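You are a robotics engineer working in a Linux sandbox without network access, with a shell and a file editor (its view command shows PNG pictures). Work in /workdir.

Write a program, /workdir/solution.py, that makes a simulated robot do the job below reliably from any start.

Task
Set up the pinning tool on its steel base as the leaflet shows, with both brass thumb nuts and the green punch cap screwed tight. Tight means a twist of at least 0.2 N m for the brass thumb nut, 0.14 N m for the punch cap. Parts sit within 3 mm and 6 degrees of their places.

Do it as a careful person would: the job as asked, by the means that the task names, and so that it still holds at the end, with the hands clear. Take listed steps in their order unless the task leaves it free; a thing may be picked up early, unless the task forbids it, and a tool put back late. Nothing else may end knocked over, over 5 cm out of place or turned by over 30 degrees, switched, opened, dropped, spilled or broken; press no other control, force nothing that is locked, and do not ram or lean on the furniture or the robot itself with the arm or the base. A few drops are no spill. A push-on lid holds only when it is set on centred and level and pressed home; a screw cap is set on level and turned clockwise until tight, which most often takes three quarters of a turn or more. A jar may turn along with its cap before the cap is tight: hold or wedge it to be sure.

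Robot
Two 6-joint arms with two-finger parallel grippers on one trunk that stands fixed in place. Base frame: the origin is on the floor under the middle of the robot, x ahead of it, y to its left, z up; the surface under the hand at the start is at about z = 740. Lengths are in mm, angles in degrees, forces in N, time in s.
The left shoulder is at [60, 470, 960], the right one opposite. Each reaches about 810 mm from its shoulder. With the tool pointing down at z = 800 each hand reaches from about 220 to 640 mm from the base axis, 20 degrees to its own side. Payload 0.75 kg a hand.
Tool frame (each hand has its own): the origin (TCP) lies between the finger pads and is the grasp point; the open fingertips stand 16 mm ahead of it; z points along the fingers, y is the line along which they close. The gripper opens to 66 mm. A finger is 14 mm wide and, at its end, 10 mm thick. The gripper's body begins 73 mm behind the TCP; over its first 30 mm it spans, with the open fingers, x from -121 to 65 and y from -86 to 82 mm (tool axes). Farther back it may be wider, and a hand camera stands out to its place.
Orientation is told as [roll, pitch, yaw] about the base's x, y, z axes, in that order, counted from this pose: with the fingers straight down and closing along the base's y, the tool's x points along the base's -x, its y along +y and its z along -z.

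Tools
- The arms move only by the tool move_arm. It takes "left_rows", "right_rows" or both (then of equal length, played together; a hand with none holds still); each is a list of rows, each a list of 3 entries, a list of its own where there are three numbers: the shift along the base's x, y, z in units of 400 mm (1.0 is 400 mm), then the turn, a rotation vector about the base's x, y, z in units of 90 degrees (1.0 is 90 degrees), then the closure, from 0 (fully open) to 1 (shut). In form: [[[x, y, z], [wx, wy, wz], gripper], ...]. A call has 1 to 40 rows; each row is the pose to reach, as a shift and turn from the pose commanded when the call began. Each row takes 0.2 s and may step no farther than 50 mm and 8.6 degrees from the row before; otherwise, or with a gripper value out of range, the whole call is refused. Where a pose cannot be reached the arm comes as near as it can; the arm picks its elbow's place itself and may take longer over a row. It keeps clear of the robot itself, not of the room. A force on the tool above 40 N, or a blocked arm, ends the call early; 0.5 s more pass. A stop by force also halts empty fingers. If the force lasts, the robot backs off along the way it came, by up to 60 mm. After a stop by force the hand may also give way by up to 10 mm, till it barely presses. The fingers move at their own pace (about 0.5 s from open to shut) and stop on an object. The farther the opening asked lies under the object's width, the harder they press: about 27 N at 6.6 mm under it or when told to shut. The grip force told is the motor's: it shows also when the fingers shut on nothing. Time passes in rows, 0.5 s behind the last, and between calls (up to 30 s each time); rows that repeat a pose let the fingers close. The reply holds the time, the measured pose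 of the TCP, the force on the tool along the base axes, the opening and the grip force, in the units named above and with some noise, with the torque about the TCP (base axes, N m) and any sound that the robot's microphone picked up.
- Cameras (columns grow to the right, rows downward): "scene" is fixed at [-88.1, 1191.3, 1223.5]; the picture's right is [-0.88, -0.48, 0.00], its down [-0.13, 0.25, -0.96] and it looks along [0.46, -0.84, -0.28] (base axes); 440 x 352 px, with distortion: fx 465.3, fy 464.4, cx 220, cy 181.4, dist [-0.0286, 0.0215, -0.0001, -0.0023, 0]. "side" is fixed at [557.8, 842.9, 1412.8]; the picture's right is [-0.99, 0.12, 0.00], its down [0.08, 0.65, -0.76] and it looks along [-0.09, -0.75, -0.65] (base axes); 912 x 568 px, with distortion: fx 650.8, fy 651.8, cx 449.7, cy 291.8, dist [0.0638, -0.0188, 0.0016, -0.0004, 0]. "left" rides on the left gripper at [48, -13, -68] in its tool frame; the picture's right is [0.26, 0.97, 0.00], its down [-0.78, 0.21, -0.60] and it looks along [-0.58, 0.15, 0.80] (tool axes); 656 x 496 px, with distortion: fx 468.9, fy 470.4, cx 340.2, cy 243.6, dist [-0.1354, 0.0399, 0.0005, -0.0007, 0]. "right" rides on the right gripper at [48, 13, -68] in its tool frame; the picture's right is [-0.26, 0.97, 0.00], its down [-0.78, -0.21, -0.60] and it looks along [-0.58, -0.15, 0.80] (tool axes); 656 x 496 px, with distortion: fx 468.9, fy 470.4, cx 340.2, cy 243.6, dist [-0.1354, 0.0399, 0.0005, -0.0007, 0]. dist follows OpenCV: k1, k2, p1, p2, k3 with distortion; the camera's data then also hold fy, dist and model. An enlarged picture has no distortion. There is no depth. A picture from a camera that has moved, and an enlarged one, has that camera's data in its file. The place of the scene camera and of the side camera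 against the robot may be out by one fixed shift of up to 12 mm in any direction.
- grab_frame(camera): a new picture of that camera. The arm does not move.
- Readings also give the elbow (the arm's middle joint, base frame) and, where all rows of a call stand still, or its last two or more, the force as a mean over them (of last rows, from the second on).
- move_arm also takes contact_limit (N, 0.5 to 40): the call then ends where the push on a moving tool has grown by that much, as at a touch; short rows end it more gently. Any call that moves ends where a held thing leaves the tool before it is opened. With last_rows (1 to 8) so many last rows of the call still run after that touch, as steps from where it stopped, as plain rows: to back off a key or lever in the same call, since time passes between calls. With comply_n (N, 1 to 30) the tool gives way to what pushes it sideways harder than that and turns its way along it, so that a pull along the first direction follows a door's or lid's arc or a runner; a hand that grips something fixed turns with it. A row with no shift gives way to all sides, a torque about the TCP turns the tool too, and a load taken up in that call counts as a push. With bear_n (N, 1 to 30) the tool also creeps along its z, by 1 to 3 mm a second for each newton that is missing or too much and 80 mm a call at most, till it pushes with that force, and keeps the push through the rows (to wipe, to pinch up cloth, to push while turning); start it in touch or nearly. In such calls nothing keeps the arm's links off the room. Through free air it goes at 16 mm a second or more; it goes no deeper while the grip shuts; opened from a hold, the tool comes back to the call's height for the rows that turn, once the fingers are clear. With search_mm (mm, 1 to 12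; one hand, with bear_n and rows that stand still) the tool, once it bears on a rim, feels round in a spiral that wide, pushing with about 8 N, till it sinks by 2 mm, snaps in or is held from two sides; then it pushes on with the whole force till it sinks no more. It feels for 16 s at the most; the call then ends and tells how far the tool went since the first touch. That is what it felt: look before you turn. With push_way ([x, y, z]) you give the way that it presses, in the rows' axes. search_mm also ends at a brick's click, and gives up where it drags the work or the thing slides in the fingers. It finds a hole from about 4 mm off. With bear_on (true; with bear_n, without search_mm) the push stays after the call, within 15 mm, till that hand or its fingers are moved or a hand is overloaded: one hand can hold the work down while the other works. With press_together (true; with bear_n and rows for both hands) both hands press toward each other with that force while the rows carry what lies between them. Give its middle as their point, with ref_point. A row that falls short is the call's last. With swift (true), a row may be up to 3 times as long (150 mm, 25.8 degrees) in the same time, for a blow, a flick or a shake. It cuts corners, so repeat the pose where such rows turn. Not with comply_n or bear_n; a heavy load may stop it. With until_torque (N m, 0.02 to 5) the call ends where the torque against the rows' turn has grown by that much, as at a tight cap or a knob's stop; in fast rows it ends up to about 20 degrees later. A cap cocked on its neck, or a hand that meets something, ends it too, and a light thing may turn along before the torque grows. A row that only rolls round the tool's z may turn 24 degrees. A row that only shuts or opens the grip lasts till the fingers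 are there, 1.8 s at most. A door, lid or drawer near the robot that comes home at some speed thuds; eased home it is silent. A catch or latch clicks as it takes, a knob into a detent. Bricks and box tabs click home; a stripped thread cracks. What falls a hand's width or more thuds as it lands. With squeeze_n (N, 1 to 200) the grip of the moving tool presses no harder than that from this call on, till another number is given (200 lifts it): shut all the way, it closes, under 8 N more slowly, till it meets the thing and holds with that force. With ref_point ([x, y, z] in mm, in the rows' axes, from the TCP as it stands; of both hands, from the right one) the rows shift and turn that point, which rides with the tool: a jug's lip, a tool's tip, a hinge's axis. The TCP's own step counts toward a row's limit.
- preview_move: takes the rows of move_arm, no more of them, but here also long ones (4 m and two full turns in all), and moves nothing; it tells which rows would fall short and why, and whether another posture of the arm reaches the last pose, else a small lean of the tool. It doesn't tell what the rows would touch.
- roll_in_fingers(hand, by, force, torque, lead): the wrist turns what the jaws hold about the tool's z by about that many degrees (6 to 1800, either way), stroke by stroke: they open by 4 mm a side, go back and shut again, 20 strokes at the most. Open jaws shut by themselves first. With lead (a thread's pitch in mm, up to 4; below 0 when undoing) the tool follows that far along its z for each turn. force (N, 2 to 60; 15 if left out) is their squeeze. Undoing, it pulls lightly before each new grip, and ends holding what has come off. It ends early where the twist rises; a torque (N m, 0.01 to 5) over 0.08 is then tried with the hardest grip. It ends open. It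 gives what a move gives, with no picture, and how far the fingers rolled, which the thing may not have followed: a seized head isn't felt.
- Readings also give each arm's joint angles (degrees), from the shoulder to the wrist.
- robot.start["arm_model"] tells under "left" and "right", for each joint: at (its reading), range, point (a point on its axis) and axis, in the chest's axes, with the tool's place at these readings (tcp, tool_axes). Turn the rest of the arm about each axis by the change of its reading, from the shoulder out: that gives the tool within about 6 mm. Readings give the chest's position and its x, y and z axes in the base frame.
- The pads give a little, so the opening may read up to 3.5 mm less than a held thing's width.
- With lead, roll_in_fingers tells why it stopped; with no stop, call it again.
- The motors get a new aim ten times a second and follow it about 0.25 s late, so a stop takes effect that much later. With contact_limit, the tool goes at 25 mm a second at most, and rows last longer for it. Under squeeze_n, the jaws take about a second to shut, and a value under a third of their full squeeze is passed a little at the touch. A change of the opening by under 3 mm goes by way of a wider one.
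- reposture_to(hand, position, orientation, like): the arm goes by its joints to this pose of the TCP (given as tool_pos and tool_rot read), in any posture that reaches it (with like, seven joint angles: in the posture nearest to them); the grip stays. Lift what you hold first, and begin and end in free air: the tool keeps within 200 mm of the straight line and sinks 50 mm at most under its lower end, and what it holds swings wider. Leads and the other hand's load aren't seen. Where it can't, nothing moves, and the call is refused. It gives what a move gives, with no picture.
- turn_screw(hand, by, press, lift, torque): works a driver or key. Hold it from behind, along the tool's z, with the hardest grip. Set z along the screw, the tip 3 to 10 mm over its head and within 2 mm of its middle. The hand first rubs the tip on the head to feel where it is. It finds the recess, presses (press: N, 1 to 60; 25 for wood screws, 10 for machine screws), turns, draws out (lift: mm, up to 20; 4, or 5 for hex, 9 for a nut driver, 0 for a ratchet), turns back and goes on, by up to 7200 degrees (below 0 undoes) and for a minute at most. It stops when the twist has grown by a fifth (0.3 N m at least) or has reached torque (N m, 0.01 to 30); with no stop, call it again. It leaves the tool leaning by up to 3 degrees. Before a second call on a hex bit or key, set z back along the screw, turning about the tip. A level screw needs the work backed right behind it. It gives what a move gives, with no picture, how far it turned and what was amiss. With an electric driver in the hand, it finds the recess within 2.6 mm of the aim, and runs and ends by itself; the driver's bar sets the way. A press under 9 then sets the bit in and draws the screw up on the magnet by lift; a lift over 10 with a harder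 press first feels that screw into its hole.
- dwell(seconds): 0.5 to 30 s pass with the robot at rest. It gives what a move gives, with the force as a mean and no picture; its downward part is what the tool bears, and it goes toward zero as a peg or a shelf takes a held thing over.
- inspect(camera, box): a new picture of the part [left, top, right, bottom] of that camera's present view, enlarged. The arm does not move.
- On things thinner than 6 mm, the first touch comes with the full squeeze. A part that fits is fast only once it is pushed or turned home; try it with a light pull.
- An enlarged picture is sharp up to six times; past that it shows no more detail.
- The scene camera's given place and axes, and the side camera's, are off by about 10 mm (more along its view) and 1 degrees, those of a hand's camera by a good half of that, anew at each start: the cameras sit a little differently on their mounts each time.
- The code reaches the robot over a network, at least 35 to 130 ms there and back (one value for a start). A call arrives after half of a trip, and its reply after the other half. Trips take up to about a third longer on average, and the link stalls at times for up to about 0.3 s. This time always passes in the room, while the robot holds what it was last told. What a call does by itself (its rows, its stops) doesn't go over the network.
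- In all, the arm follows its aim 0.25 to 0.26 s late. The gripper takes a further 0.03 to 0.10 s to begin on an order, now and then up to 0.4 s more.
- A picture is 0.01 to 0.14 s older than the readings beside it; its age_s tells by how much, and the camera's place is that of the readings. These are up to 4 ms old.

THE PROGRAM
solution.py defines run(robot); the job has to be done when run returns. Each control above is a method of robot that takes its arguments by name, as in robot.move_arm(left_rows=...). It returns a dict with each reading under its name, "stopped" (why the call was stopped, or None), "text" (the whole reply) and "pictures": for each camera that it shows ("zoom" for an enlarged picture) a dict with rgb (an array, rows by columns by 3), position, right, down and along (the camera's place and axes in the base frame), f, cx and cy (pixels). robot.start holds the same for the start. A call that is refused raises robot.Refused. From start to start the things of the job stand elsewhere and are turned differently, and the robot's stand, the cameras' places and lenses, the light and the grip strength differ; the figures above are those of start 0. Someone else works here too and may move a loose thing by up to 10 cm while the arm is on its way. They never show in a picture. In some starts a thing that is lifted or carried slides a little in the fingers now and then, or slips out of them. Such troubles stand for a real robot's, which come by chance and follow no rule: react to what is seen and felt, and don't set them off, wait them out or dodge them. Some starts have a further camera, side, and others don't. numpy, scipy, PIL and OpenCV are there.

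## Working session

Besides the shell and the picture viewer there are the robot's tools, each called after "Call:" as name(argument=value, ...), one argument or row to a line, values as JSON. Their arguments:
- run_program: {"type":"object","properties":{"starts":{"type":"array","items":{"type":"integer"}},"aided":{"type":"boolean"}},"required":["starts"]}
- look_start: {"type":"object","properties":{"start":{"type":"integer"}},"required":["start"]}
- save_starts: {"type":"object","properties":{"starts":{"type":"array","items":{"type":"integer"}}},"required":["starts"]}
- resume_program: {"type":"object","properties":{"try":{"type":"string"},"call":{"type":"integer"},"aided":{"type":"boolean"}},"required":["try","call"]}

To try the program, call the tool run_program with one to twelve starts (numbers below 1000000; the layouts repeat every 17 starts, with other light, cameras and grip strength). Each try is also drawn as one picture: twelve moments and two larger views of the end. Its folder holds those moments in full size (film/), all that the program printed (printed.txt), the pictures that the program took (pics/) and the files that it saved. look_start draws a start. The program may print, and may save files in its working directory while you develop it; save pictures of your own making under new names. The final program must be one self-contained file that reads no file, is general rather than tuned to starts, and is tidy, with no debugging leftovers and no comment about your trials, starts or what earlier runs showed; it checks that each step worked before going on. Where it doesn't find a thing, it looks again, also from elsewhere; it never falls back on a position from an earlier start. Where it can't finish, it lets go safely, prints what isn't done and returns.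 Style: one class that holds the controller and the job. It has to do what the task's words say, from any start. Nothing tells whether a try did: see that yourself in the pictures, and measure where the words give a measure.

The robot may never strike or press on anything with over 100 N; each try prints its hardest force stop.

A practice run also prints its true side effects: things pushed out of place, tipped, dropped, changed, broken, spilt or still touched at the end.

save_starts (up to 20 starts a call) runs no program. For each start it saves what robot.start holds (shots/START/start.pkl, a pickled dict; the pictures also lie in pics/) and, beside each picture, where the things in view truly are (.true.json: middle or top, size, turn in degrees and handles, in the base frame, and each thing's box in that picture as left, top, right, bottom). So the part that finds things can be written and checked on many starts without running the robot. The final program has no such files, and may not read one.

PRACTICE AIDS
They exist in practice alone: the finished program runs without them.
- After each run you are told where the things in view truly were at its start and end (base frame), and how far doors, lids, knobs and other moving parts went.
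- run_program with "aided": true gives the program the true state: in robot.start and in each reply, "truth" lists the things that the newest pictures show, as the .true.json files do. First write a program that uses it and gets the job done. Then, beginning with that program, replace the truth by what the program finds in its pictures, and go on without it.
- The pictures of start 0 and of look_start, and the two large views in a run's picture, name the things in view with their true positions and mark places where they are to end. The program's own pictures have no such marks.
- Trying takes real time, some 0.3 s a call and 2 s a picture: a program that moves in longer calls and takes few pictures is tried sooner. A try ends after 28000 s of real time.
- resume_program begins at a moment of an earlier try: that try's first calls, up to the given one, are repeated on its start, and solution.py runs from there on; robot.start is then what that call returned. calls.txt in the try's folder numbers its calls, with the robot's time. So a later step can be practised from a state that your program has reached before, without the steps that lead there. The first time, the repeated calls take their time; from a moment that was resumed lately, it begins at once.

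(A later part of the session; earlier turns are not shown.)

```bash
cd /workdir; ls -R runs/002_start9; cut -c1-700 runs/002_start9/printed.txt | head -90; cat runs/002_start9/calls.txt | cut -c1-200
```

```text
runs/002_start9:
calls.txt
film
film.png
pics
printed.txt
solution.py

runs/002_start9/film:
00_0s.png
01_0s.png
02_0s.png
03_0s.png
04_0s.png
05_0s.png
06_5s.png
07_5s.png
08_5s.png
09_5s.png
10_5s.png
11_5s.png

runs/002_start9/pics:
000_left.json
000_left.png
000_right.json
000_right.png
000_scene.json
000_scene.png
000_side.json
000_side.png
001_zoom.json
001_zoom.png
002_zoom.json
002_zoom.png
003_zoom.json
003_zoom.png
004_zoom.json
004_zoom.png
005_zoom.json
005_zoom.png
006_zoom.json
006_zoom.png
007_zoom.json
007_zoom.png
008_zoom.json
008_zoom.png
009_zoom.json
009_zoom.png
010_zoom.json
010_zoom.png
014_left.json
014_left.png
/workdir/runs/002_start9 ['.link', 'solution.py', 'printed.txt', 'pics'] 3.13.15 (main, Aug  5 2026, 12:25:43) [GCC 15.3.0] 2
['Refused', 'start']
dict_keys(['stopped', 'text', 't', 'left_tool_pos', 'left_tool_rot', 'left_ft_force', 'left_wrist_torque', 'left_width', 'left_gripper_force', 'left_joint angles', 'left_elbow', 'right_tool_pos', 'right_tool_rot', 'right_ft_force', 'right_wrist_torque', 'right_width', 'right_gripper_force', 'right_joint angles', 'right_elbow', 'chest position', 'chest axes', 'truth', 'pictures', 'arm_model'])
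[{'name': 'tool base', 'centre': [450.0, 126.0, 768.0], 'size': [176.0, 92.0, 56.0], 'yaw': -86.0, 'tilt': 0, 'foot_top_z': [740.0, 796.0]}, {'name': 'nest block', 'centre': [398.0, -57.0, 746.0], 'size': [84.0, 58.0, 12.0], 'yaw': 90.0, 'tilt': 0, 'foot_top_z': [740.0, 752.0]}, {'name': 'anvil bush', 'centre': [347.0, 191.0, 752.0], 'size': [16.0, 16.0, 24.0], 'yaw': 128.0, 'tilt': 0, 'foot_top_z': [740.0, 764.0]}, {'name': 'strap clamp', 'centre': [384.0, -242.0, 744.0], 'size': [44.0, 20.0, 9.0], 'yaw': 8.0, 'tilt': 0, 'foot_top_z': [740.0, 749.0]}, {'name': 'guide pillar', 'centre': [576.0, 368.0, 788.0], 'size': [12.0, 12.0, 85.0], 'yaw': -90.0, 'tilt': 0, 'foot_top_z': [746.0, 831.0]},
{'position': array([ 208.4,  784.9, 1368.9]), 'right': array([-0.9645, -0.2639,  0.    ]), 'down': array([-0.1641,  0.5996, -0.7833]), 'along': array([ 0.2067, -0.7556, -0.6216]), 'f': 1109.5, 'cx': 699.5, 'cy': 408.3, 'age_s': 0.124, 'rgb': (572, 912, 3)}
{'position': array([ 208.4,  784.9, 1368.9]), 'right': array([-0.9645, -0.2639,  0.    ]), 'down': array([-0.1641,  0.5996, -0.7833]), 'along': array([ 0.2067, -0.7556, -0.6216]), 'f': 2648.8, 'cx': 1670.0, 'cy': 756.5, 'age_s': 0.14, 'rgb': (572, 912, 3)}
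{'position': array([ 208.4,  784.9, 1368.9]), 'right': array([-0.9645, -0.2639,  0.    ]), 'down': array([-0.1641,  0.5996, -0.7833]), 'along': array([ 0.2067, -0.7556, -0.6216]), 'f': 2638.0, 'cx': 1328.4, 'cy': 898.9, 'age_s': 0.123, 'rgb': (572, 912, 3)}
{'position': array([ 208.4,  784.9, 1368.9]), 'right': array([-0.9645, -0.2639,  0.    ]), 'down': array([-0.1641,  0.5996, -0.7833]), 'along': array([ 0.2067, -0.7556, -0.6216]), 'f': 3244.7, 'cx': 1812.3, 'cy': 404.0, 'age_s': 0.116, 'rgb': (572, 912, 3)}
{'position': array([ 208.4,  784.9, 1368.9]), 'right': array([-0.9645, -0.2639,  0.    ]), 'down': array([-0.1641,  0.5996, -0.7833]), 'along': array([ 0.2067, -0.7556, -0.6216]), 'f': 2804.6, 'cx': 1140.2, 'cy': 692.9, 'age_s': 0.132, 'rgb': (572, 912, 3)}
{'position': array([ 208.4,  784.9, 1368.9]), 'right': array([-0.9645, -0.2639,  0.    ]), 'down': array([-0.1641,  0.5996, -0.7833]), 'along': array([ 0.2067, -0.7556, -0.6216]), 'f': 3510.1, 'cx': 1666.3, 'cy': 104.3, 'age_s': 0.138, 'rgb': (572, 912, 3)}
{'position': array([ 208.4,  784.9, 1368.9]), 'right': array([-0.9645, -0.2639,  0.    ]), 'down': array([-0.1641,  0.5996, -0.7833]), 'along': array([ 0.2067, -0.7556, -0.6216]), 'f': 3230.5, 'cx': 1310.4, 'cy': 403.7, 'age_s': 0.111, 'rgb': (572, 912, 3)}
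4.42 times; it has an f, cx and cy of its own
dict_keys(['stopped', 'text', '4.42 times; it has an f, cx and cy of its own', 'truth', 'pictures'])
t: 3.1
left_tool_pos: [361.2, 210.3, 1012.8]
left_tool_rot: [0.5, 0.6, -0.1]
left_ft_force: [0.5, -0.8, 0.9]
left_wrist_torque: [0.04, 0.05, -0.02]
left_width: 66.1
left_gripper_force: 0.1
left_joint angles: [40.8, 8.4, 0.0, 88.4, 0.0, 83.9, 40.6]
left_elbow: [138.1, 402.8, 1248.0]
right_tool_pos: [345.2, -68.3, 1001.3]
right_tool_rot: [-1.0, 0.8, 0.4]
right_ft_force: [0.4, -0.3, 0.5]
right_wrist_torque: [-0.04, 0.02, -0.02]
right_width: 66.0
right_gripper_force: 0.0
right_joint angles: [54.6, 29.0, 0.0, 59.7, 0.1, 92.7, 54.1]
right_elbow: [172.8, -306.3, 1192.4]
left joints allow a turn about the tool's z of: [210.0, -130.0]
chest position: [-0.0, -0.1, 959.8]
chest axes: [[1.0, 0.0, 0.0], [0.0, 1.0, 0.0], [0.0, 0.0, 1.0]] dict_keys([]) dict_keys(['stopped', 'text', 't', 'left_tool_pos', 'left_tool_rot', 'left_ft_force', 'left_wrist_torque', 'left_width', 'left_gripper_force', 'left_joint angles', 'left_elbow', 'right_tool_pos', 'right_tool_rot', 'right_ft_force', 'right_wrist_torque', 'right_width', 'right_gripper_force', 'right_joint angles', 'right_elbow', "left joints allow a turn about the tool's z of", 'chest position', 'chest axes', 'truth', 'pictures'])
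[{'name': 'tool base', 'centre': [450.0, 126.0, 768.0], 'size': [176.0, 92.0, 56.0], 'yaw': -86.0, 'tilt': 0, 'foot_top_z': [740.0, 796.0]}, {'name': 'nest block', 'centre': [398.0, -57.0, 746.0], 'size': [84.0, 58.0, 12.0], 'yaw': 90.0, 'tilt': 0, 'foot_top_z': [740.0, 752.0]}, {'name': 'anvil bush', 'centre': [347.0, 191.0, 752.0], 'size': [16.0, 16.0, 24.0], 'yaw': 128.0, 'tilt': 0, 'foot_top_z': [740.0, 764.0]}, {'name': 'strap clamp', 'centre': [384.0, -242.0, 744.0], 'size': [44.0, 20.0, 9.0], 'yaw': 8.0, 'tilt': 0, 'foot_top_z': [740.0, 749.0]}, {'name': 'guide pillar', 'centre': [576.0, 368.0, 788.0], 'size': [12.0, 12.0, 85.0], 'yaw': -90.0, 'tilt': 0, 'foot_top_z': [746.0, 831.0]},
{'stopped': None, 'text': 'left hand would fall short: row 3 (row 3: joint 2 at its end (1 is at the shoulder); short by 277.0 mm and 0.0 degrees; no clear posture reaches the last pose from here)', 'left hand would fall short': 'row 3 (row 3: joint 2 at its end (1 is at the shoulder); short by 277.0 mm and 0.0 degrees; no clear posture reaches the last pose from here)', 'truth': [{'name': 'tool base', 'centre': [450.0, 126.0, 768.0], 'size': [176.0, 92.0, 56.0], 'yaw': -86.0, 'tilt': 0, 'foot_top_z': [740.0, 796.0]}, {'name': 'nest block', 'centre': [398.0, -57.0, 746.0], 'size': [84.0, 58.0, 12.0], 'yaw': 90.0, 'tilt': 0, 'foot_top_z': [740.0, 752.0]}, {'name': 'anvil bush', 'centre': [347
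t: 4.4
left_tool_pos: [361.2, 210.3, 1012.5]
left_tool_rot: [0.5, 0.6, -0.1]
left_ft_force: [0.3, -0.4, 1.6]
left_mean force: [0.79, -0.47, 1.04]
left_wrist_torque: [0.01, 0.02, -0.02]
left_width: 66.1
left_gripper_force: 0.0
left_joint angles: [40.8, 8.4, 0.0, 88.5, 0.0, 83.9, 40.6]
left_elbow: [138.1, 402.8, 1248.0]
right_tool_pos: [345.2, -68.3, 1001.2]
right_tool_rot: [-1.0, 0.8, 0.4]
right_ft_force: [0.0, 0.3, 0.3]
right_mean force: [0.39, 0.69, 0.21]
right_wrist_torque: [-0.07, -0.01, 0.0]
right_width: 66.0
right_gripper_force: 0.1
right_joint angles: [54.6, 29.0, 0.0, 59.7, 0.1, 92.7, 54.1]
right_elbow: [172.8, -306.3, 1192.4]
chest position: [-0.0, -0.1, 959.8]
chest axes: [[1.0, 0.0, 0.0], [0.0, 1.0, 0.0], [0.0, 0.0, 1.0]] dict_keys([])
taken dict_keys(['left'])
1 0.2 s inspect
2 0.3 s inspect
3 0.5 s inspect
4 0.6 s inspect
5 0.8 s inspect
6 0.9 s inspect
7 1.1 s inspect
8 1.2 s inspect
9 1.3 s inspect
10 1.5 s inspect
11 3.1 s move_arm
12 3.3 s preview_move
13 4.4 s dwell
14 4.5 s grab_frame
```

```bash
cd /workdir; cat > dev/mont.py <<'E'
import sys
from PIL import Image, ImageDraw
# mont.py out cols width files...
out=sys.argv[1]; cols=int(sys.argv[2]); w=int(sys.argv[3]); fs=sys.argv[4:]
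ims=[Image.open(f).convert('RGB') for f in fs]
ims=[i.resize((w,int(i.size[1]*w/i.size[0])),Image.LANCZOS) for i in ims]
h=max(i.size[1] for i in ims)
W=Image.new('RGB',(w*cols,h*((len(ims)+cols-1)//cols)))
for j,i in enumerate(ims):
    ImageDraw.Draw(i).text((3,3),fs[j].split('/')[-1],fill=(255,255,0))
    W.paste(i,((j%cols)*w,(j//cols)*h))
W.save(out)
E
python3 dev/mont.py v/a.png 2 912 runs/002_start9/pics/00[2-7]_zoom.png
```

```text
(no output)
```

View /workdir/v/a.png

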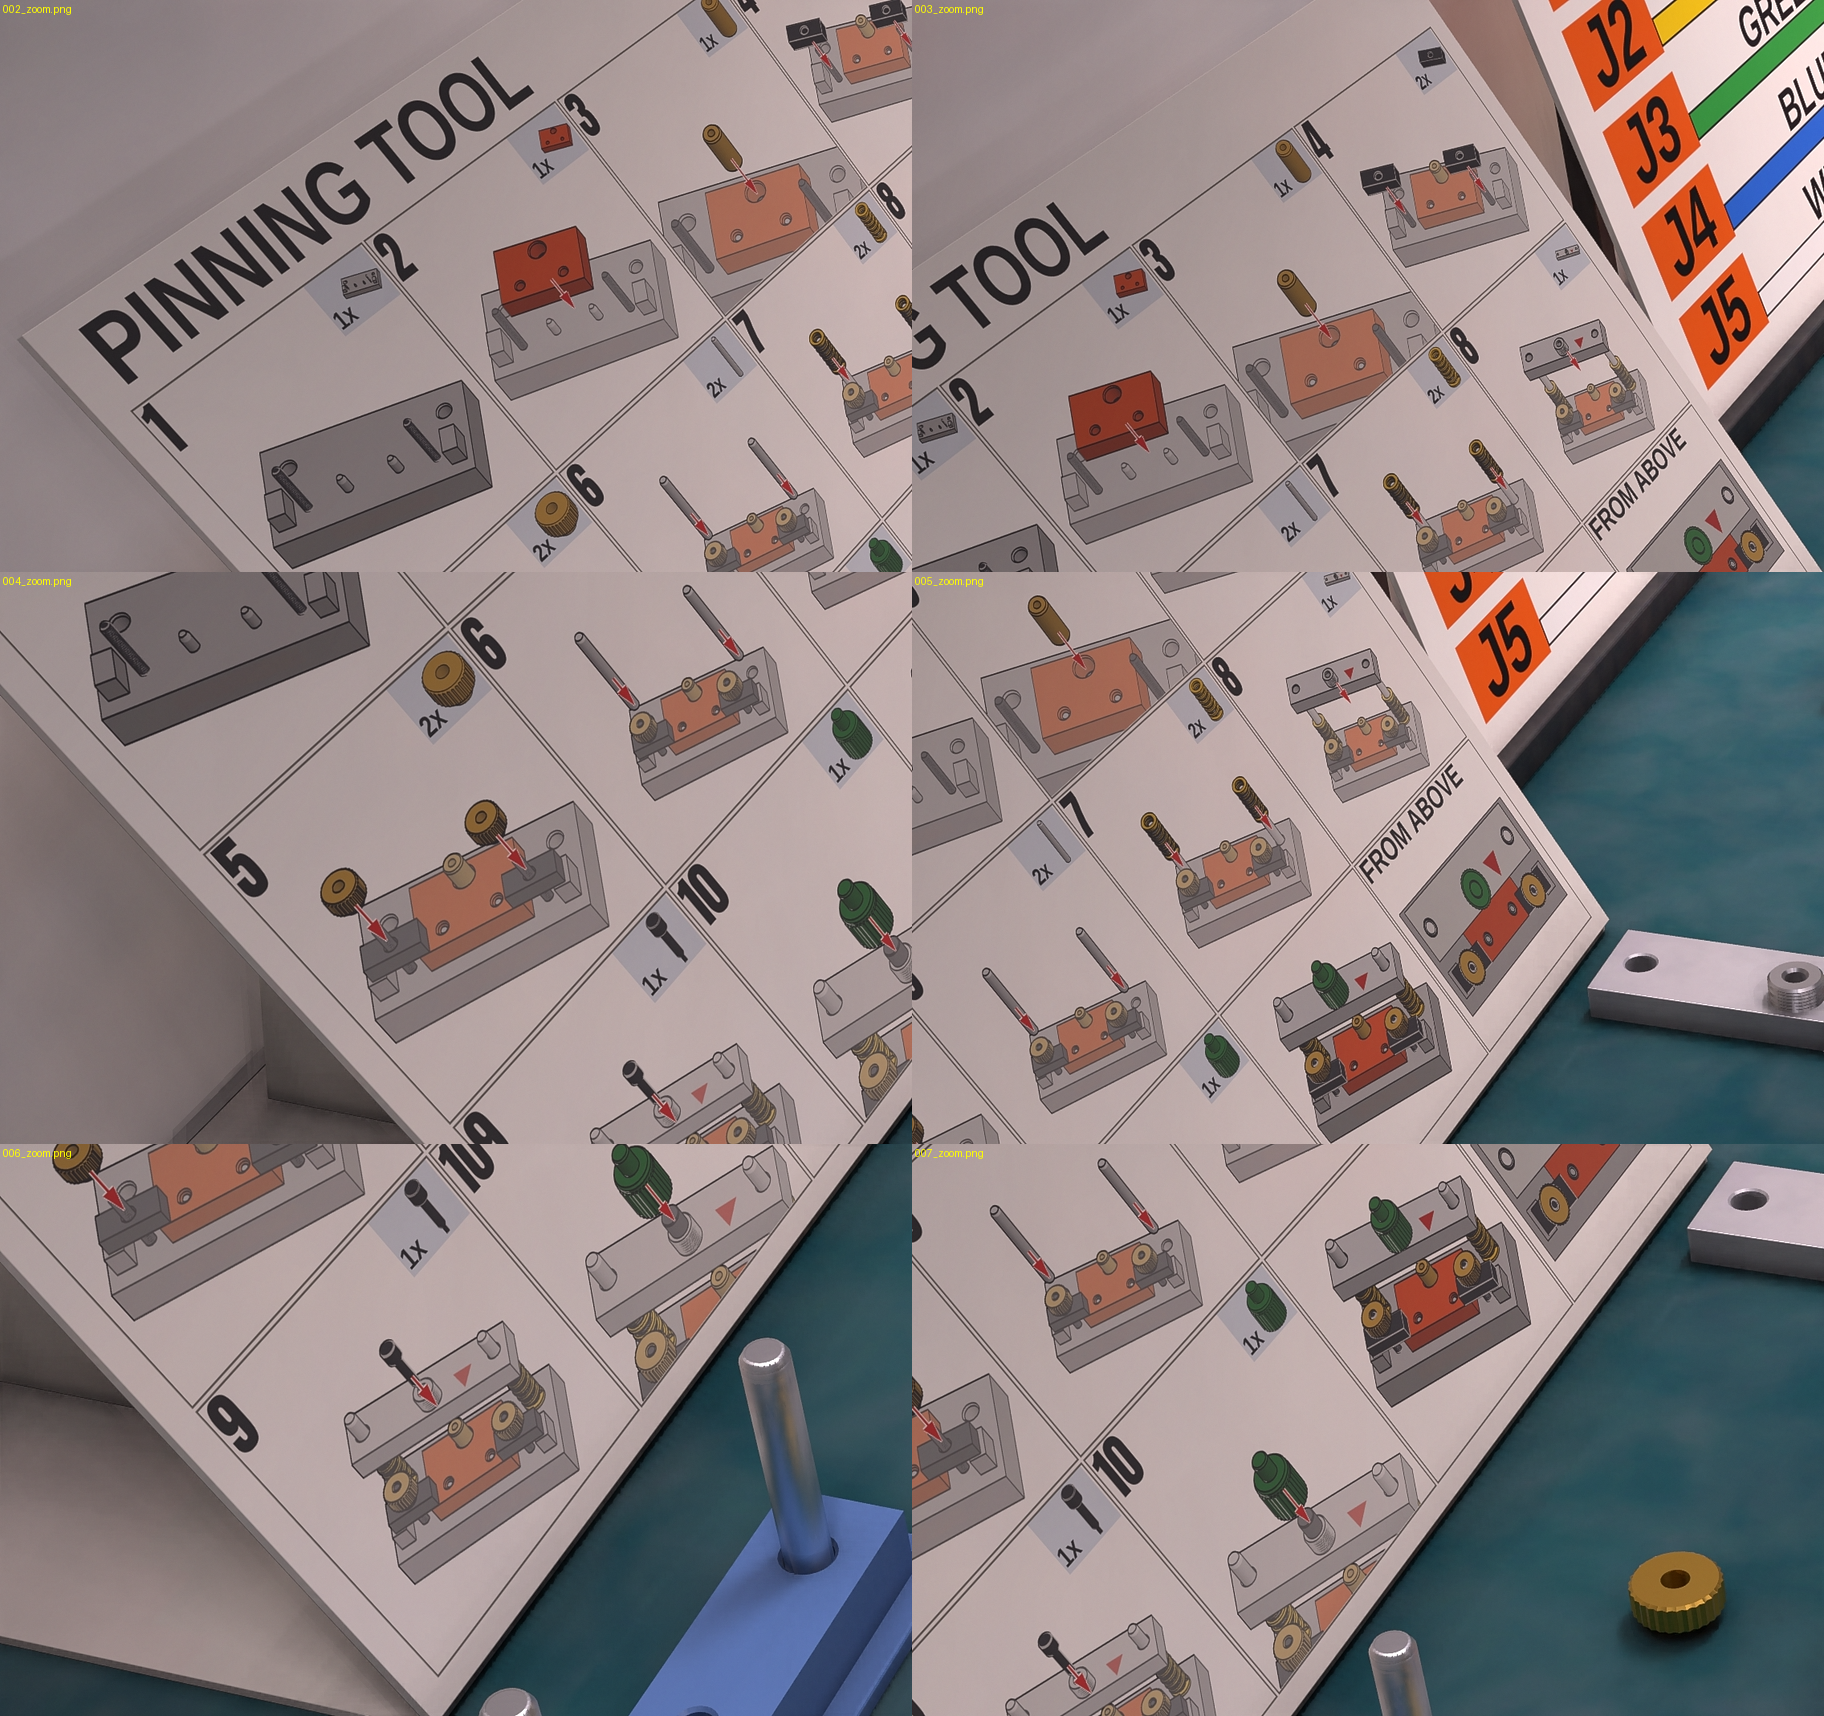

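```bash
cd /workdir; python3 dev/mont.py v/a.png 2 912 runs/002_start9/pics/00[8-9]_zoom.png runs/002_start9/pics/010_zoom.png runs/002_start9/pics/014_left.png
```

```text
(no output)
```

View /workdir/v/a.png

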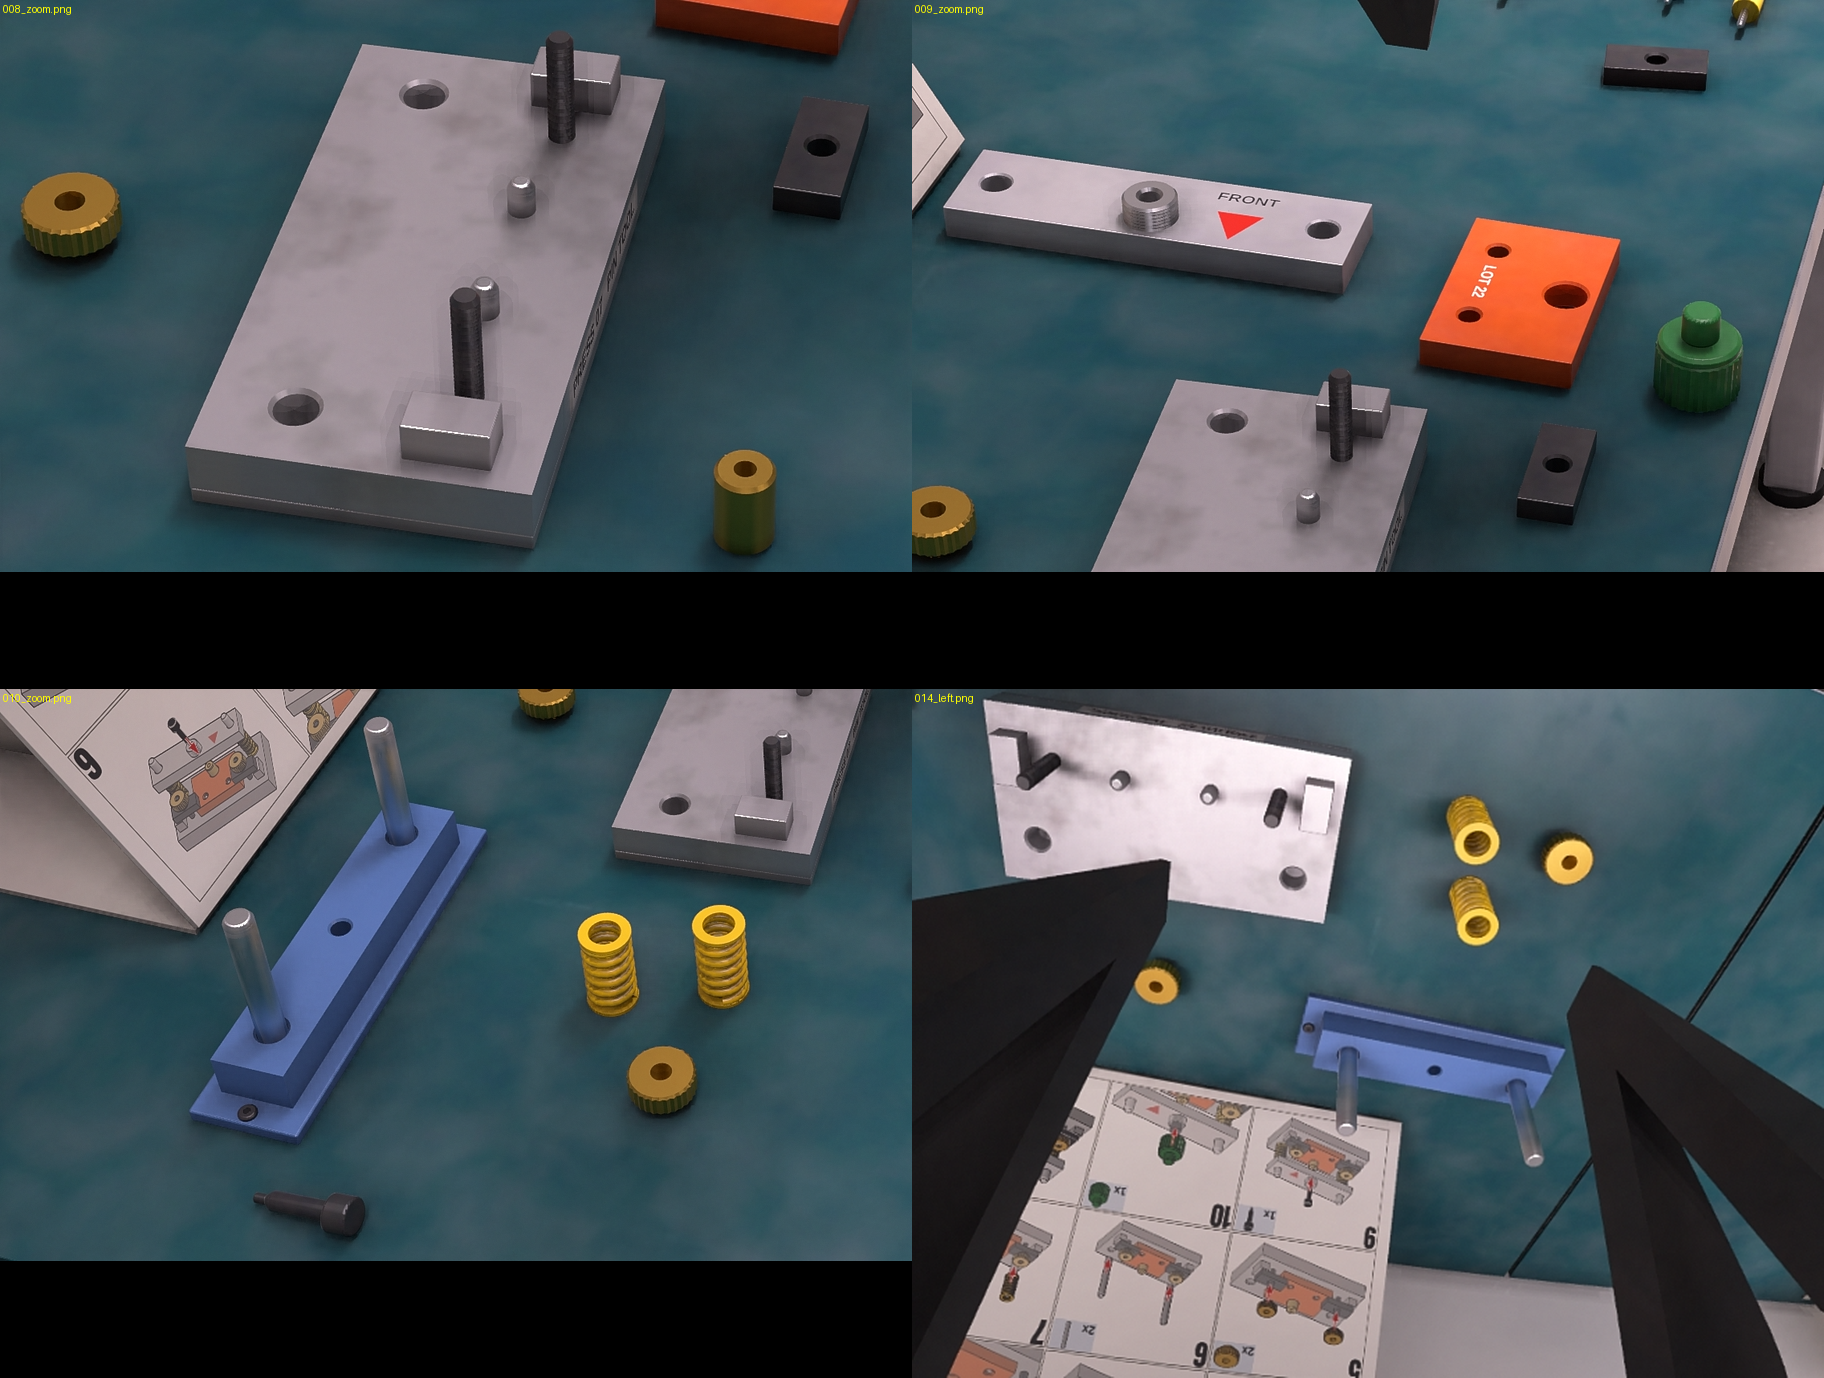

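```bash
cd /workdir; cat > dev/lib0.py <<'E'
import numpy as np, pickle
from scipy.spatial.transform import Rotation as Rot
DOWN=np.diag([-1.,1,-1])
def rpy(r): return Rot.from_euler('xyz',r,degrees=True).as_matrix()@DOWN
def rv(v): return Rot.from_rotvec(np.radians(v)).as_matrix()
def lg(R): return np.degrees(Rot.from_matrix(R).as_rotvec())
def tool(yaw,tilt=0,roll=0):
    # tilt>0: fingers lean away from camera side (outward at yaw 0)
    return rv([0,0,yaw])@rv([0,-tilt,0])@rv([roll,0,0])@DOWN
class Bot:
    def __init__(s,robot):
        s.r=robot; s.last=robot.start; s.log=[]; s.n=0
        s.cmd={h:[np.array(robot.start[h+'_tool_pos'],float),rpy(robot.start[h+'_tool_rot'])] for h in('left','right')}
        s.g={'left':0.,'right':0.}
        s.rec('start',robot.start,{})
    def rec(s,name,rep,kw):
        d={k:v for k,v in rep.items() if k not in('pictures',)}
        d['pics']={c:{k:v for k,v in p.items() if k!='rgb'} for c,p in rep.get('pictures',{}).items()}
        d['name']=name; d['n']=s.n; d['cmd']={h:(v[0].copy(),v[1].copy()) for h,v in s.cmd.items()}; d['kw']={k:v for k,v in kw.items() if 'rows' not in k}; d['tag']=getattr(s,'tag','')
        s.log.append(d)
    def call(s,name,**kw):
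        rep=getattr(s.r,name)(**kw); s.n+=1
        if 'left_tool_pos' in rep: s.last=rep
        s.rec(name,rep,kw)
        return rep
    def pose(s,h): return np.array(s.last[h+'_tool_pos']),rpy(s.last[h+'_tool_rot'])
    def rows(s,h,poses,g=None,**kw):
        if g is not None: s.g[h]=g
        rep=None
        for i in range(0,len(poses),40):
            p0,R0=s.cmd[h]
            ch=poses[i:i+40]
            rows=[[((p-p0)/400).tolist(),(lg(R@R0.T)/90).tolist(),s.g[h]] for p,R in ch]
            s.cmd[h]=[ch[-1][0].copy(),ch[-1][1].copy()]
            rep=s.call('move_arm',**{h+'_rows':rows},**kw)
            if rep['stopped']: print('STOP',rep['stopped']); break
        return rep
    def line(s,h,p,R,step=40,rstep=8,frm=None):
        p0,R0=frm or s.cmd[h]; p=np.array(p,float); w=lg(R@R0.T)
        n=max(1,int(np.ceil(max(np.linalg.norm(p-p0)/step,np.linalg.norm(w)/rstep))))
        return [(p0+(p-p0)*k/n,rv(w*k/n)@R0) for k in range(1,n+1)]
    def go(s,h,p,R=None,hold=0,step=40,g=None,**kw):
        if R is None: R=s.cmd[h][1]
        L=s.line(h,p,R,step); return s.rows(h,L+[L[-1]]*hold,g=g,**kw)
    def show(s,h,msg=''):
        p,R=s.pose(h); c=s.cmd[h]
        print(s.n,msg,'t',s.last['t'],'p',p,'err',np.round(p-c[0],1),np.round(lg(R@c[1].T),1),'q',s.last[h+'_joint angles'],'F',s.last[h+'_ft_force'],'T',s.last[h+'_wrist_torque'],'w',s.last[h+'_width'])
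    def save(s): pickle.dump(s.log,open('log.pkl','wb'))
E
cat > solution.py <<'E'
import sys,time; sys.path.insert(0,'/workdir/dev')
from lib0 import *
def run(robot):
    b=Bot(robot); h='left'
    T={o['name']:o for o in robot.start['truth']}
    c=np.array(T['tool base']['centre']); 
    t0=time.time()
    P=np.array([c[0]-20,c[1],900.])
    b.go(h,P,tool(-20)); b.show(h,'arr')
    b.call('dwell',seconds=2); b.show(h,'dwell')
    b.call('dwell',seconds=10); b.show(h,'dwell')
    b.tag='hyst'
    for ax in range(3):
        e=np.eye(3)[ax]
        for d in [2,4,6,10,14,12,10,8,6,4,2,0,-2,-4,-8,-12,-8,-4,0]:
            b.go(h,P+e*d); b.show(h,f'ax{ax} {d}')
    for ax in range(3):
        e=np.eye(3)[ax]
        for d in [1,2,4,6,5,4,3,2,0,-2,-4,-2,0]:
            b.go(h,P,rv(e*d)@tool(-20)); b.show(h,f'rot{ax} {d}')
    print('real',time.time()-t0)
    b.tag='views'
    rng=np.random.default_rng(1)
    camo=np.array([48,-13,-68.]); 
    for i in range(26):
        yaw=rng.uniform(-130,50); tilt=rng.uniform(-25,10); roll=rng.uniform(-12,12)
        R=tool(yaw,tilt,roll)
        d=R@np.array([-0.36,0.09,0.93]); dist=rng.uniform(190,290)
        cam=np.array([c[0],c[1],760])-d*dist
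        p=cam-R@camo
        if p[2]<850: continue
        b.go(h,p,R,hold=1); b.show(h,'view')
        b.call('grab_frame',camera=h)
    print('real',time.time()-t0)
    b.save()
E
```

```text
(no output)
```

Call:
run_program(
  starts=[9,10],
  aided=true,
)

```text
start 9: the program ran to its end; ended at 166 s after 151 calls; force stops 0; side effects: none; picture: runs/003_start9/film.png
truly, at the start (base frame, mm): tool base middle [450.0, 126.0, 768.0], turned -86.0 degrees; nest block middle [398.0, -57.0, 746.0], turned 90.0 degrees; anvil bush middle [347.0, 191.0, 752.0], turned 128.0 degrees; strap clamp middle [384.0, -242.0, 744.0], turned 8.0 degrees; guide pillar middle [576.0, 368.0, 788.0], turned -90.0 degrees; die spring middle [461.0, 295.0, 760.0], turned -178.0 degrees; strap clamp middle [362.0, 40.0, 744.0], turned -88.0 degrees; guide pillar middle [576.0, 252.0, 788.0], turned -90.0 degrees; die spring middle [417.0, 279.0, 760.0], turned 107.0 degrees; top bar middle [550.0, -72.0, 752.0], turned -179.0 degrees; punch middle [533.0, 428.0, 746.0], turned -92.0 degrees; brass thumb nut middle [561.0, 127.0, 747.0], turned -102.0 degrees; brass thumb nut middle [422.0, 339.0, 747.0], turned -85.0 degrees; punch cap middle [325.0, -28.0, 757.0], turned 126.0 degrees; yellow plug middle [355.0, -309.0, 746.0], turned 0.0 degrees; blue plug middle [390.0, -321.0, 746.0], turned 0.0 degrees
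truly, at the end (base frame, mm): tool base middle [450.0, 126.0, 768.0], turned -86.0 degrees; nest block middle [398.0, -57.0, 746.0], turned 90.0 degrees; anvil bush middle [347.0, 191.0, 752.0], turned 128.0 degrees; strap clamp middle [384.0, -242.0, 744.0], turned 8.0 degrees; guide pillar middle [576.0, 368.0, 788.0], turned -90.0 degrees; die spring middle [461.0, 295.0, 760.0], turned -178.0 degrees; strap clamp middle [362.0, 40.0, 744.0], turned -88.0 degrees; guide pillar middle [576.0, 252.0, 788.0], turned -90.0 degrees; die spring middle [417.0, 279.0, 760.0], turned 107.0 degrees; top bar middle [550.0, -72.0, 752.0], turned -179.0 degrees; punch middle [533.0, 428.0, 746.0], turned -92.0 degrees; brass thumb nut middle [561.0, 127.0, 747.0], turned -102.0 degrees; brass thumb nut middle [422.0, 339.0, 747.0], turned -85.0 degrees; punch cap middle [325.0, -28.0, 757.0], turned 126.0 degrees; leaflet middle [745.0, 100.0, 873.0], turned -90.0 degrees; yellow plug middle [355.0, -309.0, 746.0], turned 0.0 degrees
.1
124 view t 133.2 p [419.9 206.5 926.1] err [-19.6  16.1 -10.9] [ -7.6  -2.8 -16.9] q [32.1, 14.6, 0.0, 98.0, 10.9, 57.7, -93.1] F [1.7, -1.3, -0.7] T [0.01, -0.04, 0.02] w 66.1
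126 view t 134.5 p [440.1 177.5 868.7] err [-22.9  23.1  -5.8] [-10.4  -3.9 -14.8] q [32.5, 30.0, 0.0, 84.9, 13.6, 64.5, -84.7] F [-2.7, 1.6, 0.9] T [-0.02, -0.03, -0.02] w 66.1
128 view t 138.5 p [401.9 105.  896.7] err [-14.9  29.   -8.7] [  7.9  -1.2 -24.7] q [53.3, 38.7, 0.0, 64.8, -16.3, 85.2, 55.3] F [-1.9, 4.7, -0.6] T [-0.04, 0.0, -0.02] w 66.1
130 view t 142.3 p [415.9 115.  929.1] err [-18.1  23.1  -8.9] [ -7.8   7.2 -23.7] q [49.6, 41.5, 0.0, 53.3, -12.0, 97.2, -57.1] F [-3.0, 3.9, -1.0] T [-0.01, 0.03, 0.05] w 66.1
132 view t 146.1 p [431.5 157.3 916.8] err [-16.8  21.  -16.8] [  2.4 -10.3 -24.1] q [37.0, 29.0, 0.0, 76.2, 7.9, 75.6, 31.6] F [2.6, -2.4, 1.1] T [0.04, 0.02, -0.03] w 66.1
134 view t 148.0 p [372.9 149.2 892.1] err [-15.   25.2 -13.5] [ 10.7  -8.9 -22.2] q [51.7, 16.8, 0.0, 102.8, -17.8, 49.6, 52.5] F [2.1, -2.3, -0.3] T [0.0, 0.03, -0.01] w 66.1
136 view t 149.8 p [433.9 142.7 864.6] err [-19.3  24.6  -8.2] [  4.   -6.3 -25. ] q [41.3, 37.6, 0.0, 71.4, -0.4, 75.9, 47.5] F [-3.2, 2.0, 0.3] T [-0.02, -0.07, 0.0] w 66.1
138 view t 152.0 p [354.5 122.4 925.8] err [-15.3  22.5 -13.8] [  6.5  -5.3 -24.2] q [57.6, 20.8, 0.0, 89.5, -19.8, 68.6, 31.8] F [1.8, -2.2, -0.9] T [0.01, 0.06, 0.02] w 66.1
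140 view t 153.6 p [436.6 129.  881.1] err [-18.3  24.7  -8.5] [ -4.6  -4.4 -24.7] q [43.2, 44.2, 0.0, 56.8, -2.7, 90.1, 6.6] F [-3.9, 2.8, -0.1] T [-0.04, -0.04, 0.03] w 66.1
142 view t 155.3 p [460.5 136.3 874.3] err [-18.7  23.6  -8.4] [ -4.1  -6.4 -25.1] q [37.5, 53.8, 0.0, 40.9, 6.1, 101.4, 30.2] F [-4.6, 3.7, -0.2] T [0.0, -0.02, -0.02] w 66.1
144 view t 158.5 p [423.2 140.7 870.8] err [-14.7  25.4 -16.4] [ -6.5   1.2 -24.2] q [44.9, 35.7, 0.0, 73.8, -6.9, 75.3, -40.6] F [3.5, -1.4, -1.1] T [0.04, 0.03, 0.05] w 66.1
146 view t 160.2 p [453.8 126.8 900.7] err [-17.5  22.7  -8.5] [-12.6   1.  -22.7] q [41.3, 56.0, 0.0, 31.6, -0.6, 109.7, -40.7] F [-2.2, 2.2, -0.4] T [0.03, -0.01, -0.07] w 66.1
148 view t 162.8 p [445.  183.2 923.7] err [-16.8  21.3 -14.9] [ -9.5   3.8 -23.7] q [33.9, 28.7, 0.0, 75.3, 6.9, 78.3, -102.6] F [2.9, -2.3, -0.6] T [-0.01, 0.01, 0.0] w 66.1
150 view t 166.3 p [413.3 120.9 919.6] err [-15.2  26.4  -9.4] [ -1.6  -3.5 -25.6] q [47.7, 36.4, 0.0, 63.2, -7.6, 87.9, 10.1] F [-2.8, 3.5, -0.3] T [-0.02, -0.02, -0.04] w 66.1
real 167.68662285804749

start 10: the program ran to its end; ended at 164 s after 151 calls; force stops 0; side effects: none; picture: runs/003_start10/film.png
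truly, at the start (base frame, mm): tool base middle [367.0, 96.0, 768.0], turned -100.0 degrees; nest block middle [437.0, -180.0, 746.0], turned -75.0 degrees; anvil bush middle [515.0, 262.0, 752.0], turned 161.0 degrees; strap clamp middle [357.0, -240.0, 744.0], turned -116.0 degrees; guide pillar middle [576.0, 318.0, 788.0], turned -90.0 degrees; die spring middle [520.0, 393.0, 760.0], turned -169.0 degrees; strap clamp middle [391.0, -85.0, 744.0], turned -1.0 degrees; guide pillar middle [576.0, 202.0, 788.0], turned -90.0 degrees; die spring middle [466.0, 131.0, 760.0], turned -145.0 degrees; top bar middle [532.0, -42.0, 752.0], turned 84.0 degrees; punch middle [454.0, 273.0, 746.0], turned 90.0 degrees; brass thumb nut middle [541.0, 106.0, 747.0], turned -120.0 degrees; brass thumb nut middle [488.0, 203.0, 747.0], turned 175.0 degrees; punch cap middle [343.0, 347.0, 757.0], turned 14.0 degrees; yellow plug middle [355.0, -359.0, 746.0], turned 0.0 degrees; blue plug middle [390.0, -371.0, 746.0], turned 0.0 degrees
truly, at the end (base frame, mm): tool base middle [367.0, 96.0, 768.0], turned -100.0 degrees; nest block middle [437.0, -180.0, 746.0], turned -75.0 degrees; anvil bush middle [515.0, 262.0, 752.0], turned 161.0 degrees; strap clamp middle [357.0, -240.0, 744.0], turned -116.0 degrees; guide pillar middle [576.0, 318.0, 788.0], turned -90.0 degrees; die spring middle [520.0, 393.0, 760.0], turned -169.0 degrees; strap clamp middle [391.0, -85.0, 744.0], turned -1.0 degrees; guide pillar middle [576.0, 202.0, 788.0], turned -90.0 degrees; die spring middle [466.0, 131.0, 760.0], turned -145.0 degrees; top bar middle [532.0, -42.0, 752.0], turned 84.0 degrees; punch middle [454.0, 273.0, 746.0], turned 90.0 degrees; brass thumb nut middle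 [541.0, 106.0, 747.0], turned -120.0 degrees; brass thumb nut middle [488.0, 203.0, 747.0], turned 175.0 degrees; punch cap middle [343.0, 347.0, 757.0], turned 14.0 degrees; yellow plug middle [355.0, -359.0, 746.0], turned 0.0 degrees; blue plug middle [390.0, -371.0, 746.0], turned 0.0 degrees
[52.5, 27.7, 0.0, 73.7, 3.9, 81.8, 67.8] F [-2.0, 1.9, 0.4] T [-0.01, -0.05, -0.06] w 66.2
124 view t 131.1 p [349.3 165.5 931.3] err [-7.2  5.1 -5.7] [-1.4  0.9 -4.7] q [45.1, 12.1, 0.0, 99.7, 3.2, 62.5, -64.1] F [1.3, -2.2, -0.5] T [0.04, 0.01, 0.02] w 66.2
126 view t 132.4 p [371.3 131.5 872.1] err [-8.7  7.1 -2.4] [-2.4  0.3 -4.8] q [43.6, 28.8, 0.0, 85.7, 9.2, 69.0, -60.7] F [-1.7, 1.5, -0.5] T [0.0, -0.03, -0.07] w 66.2
128 view t 136.6 p [329.6  56.1 903. ] err [-4.2 10.1 -2.4] [ 2.8 -0.6 -5. ] q [60.4, 38.5, 0.0, 63.1, -8.6, 88.4, 80.7] F [-1.9, 3.3, 0.0] T [-0.03, 0.02, -0.04] w 66.2
130 view t 140.3 p [345.   69.5 935.3] err [-6.   7.6 -2.7] [-1.7  1.7 -3.9] q [59.2, 46.5, 0.0, 44.4, -12.1, 109.2, -28.6] F [-2.2, 4.0, -0.7] T [-0.04, -0.02, 0.1] w 66.2
132 view t 144.1 p [357.5 111.3 925.2] err [-7.8  5.  -8.4] [ 1.8 -2.  -4.9] q [44.4, 25.0, 0.0, 81.9, 14.4, 74.8, 56.8] F [2.1, -2.5, 0.7] T [0.04, -0.01, -0.06] w 66.2
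134 view t 145.8 p [299.6 101.  899.7] err [-5.3  7.  -5.9] [ 3.3 -1.8 -4.1] q [60.9, 16.3, 0.0, 100.8, -10.7, 54.5, 76.3] F [2.0, -2.5, -2.0] T [0.06, 0.01, -0.02] w 66.2
136 view t 147.6 p [362.7  97.4 871.1] err [-7.5  9.3 -1.7] [ 2.1 -1.8 -5. ] q [48.2, 33.9, 0.0, 77.0, 6.8, 74.3, 72.0] F [-0.8, 1.5, 0.9] T [-0.02, -0.03, 0.01] w 66.2
138 view t 149.9 p [282.9  75.6 932.6] err [-3.9  5.7 -7. ] [ 2.2 -1.4 -4.3] q [66.0, 23.6, 0.0, 82.6, -12.9, 77.6, 56.5] F [0.2, -3.2, -0.2] T [-0.05, 0.0, 0.02] w 66.2
140 view t 151.4 p [365.3  82.9 887.6] err [-6.6  8.6 -2. ] [-0.4 -1.5 -4.4] q [50.5, 44.4, 0.0, 55.8, 3.2, 95.7, 34.0] F [-3.2, 3.0, -0.3] T [-0.02, -0.04, 0.0] w 66.2
142 view t 153.2 p [388.7  90.2 880.8] err [-7.5  7.5 -1.9] [ 0.3 -1.7 -5.2] q [43.8, 48.5, 0.0, 50.9, 13.7, 98.4, 56.6] F [-3.0, 3.2, -0.2] T [0.02, -0.05, -0.08] w 66.2
144 view t 156.3 p [349.6  94.5 876.6] err [ -5.3   9.2 -10.6] [-0.8  0.7 -4.1] q [55.0, 37.7, 0.0, 69.9, -6.3, 85.0, -11.0] F [1.9, -4.1, -1.2] T [0.04, 0.06, 0.06] w 66.2
146 view t 158.0 p [382.5  81.2 906.8] err [-5.8  7.1 -2.4] [-2.3  0.3 -4.4] q [49.7, 58.6, 0.0, 26.7, 1.8, 118.6, -12.1] F [-3.6, 3.3, -0.1] T [0.03, -0.05, 0.03] w 66.2
148 view t 160.5 p [372.  137.1 930. ] err [-6.8  5.2 -8.6] [-1.2  2.2 -4.1] q [46.5, 25.2, 0.0, 79.6, 0.8, 79.6, -68.8] F [1.1, -2.8, 0.3] T [0.03, 0.02, 0.02] w 66.2
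150 view t 164.1 p [341.4  74.  927.4] err [-4.1  9.5 -1.6] [ 0.3 -1.  -4.8] q [55.4, 38.2, 0.0, 58.8, -1.9, 95.8, 37.6] F [-1.5, 3.0, 0.0] T [0.02, -0.05, -0.07] w 66.2
real 166.90689086914062
```

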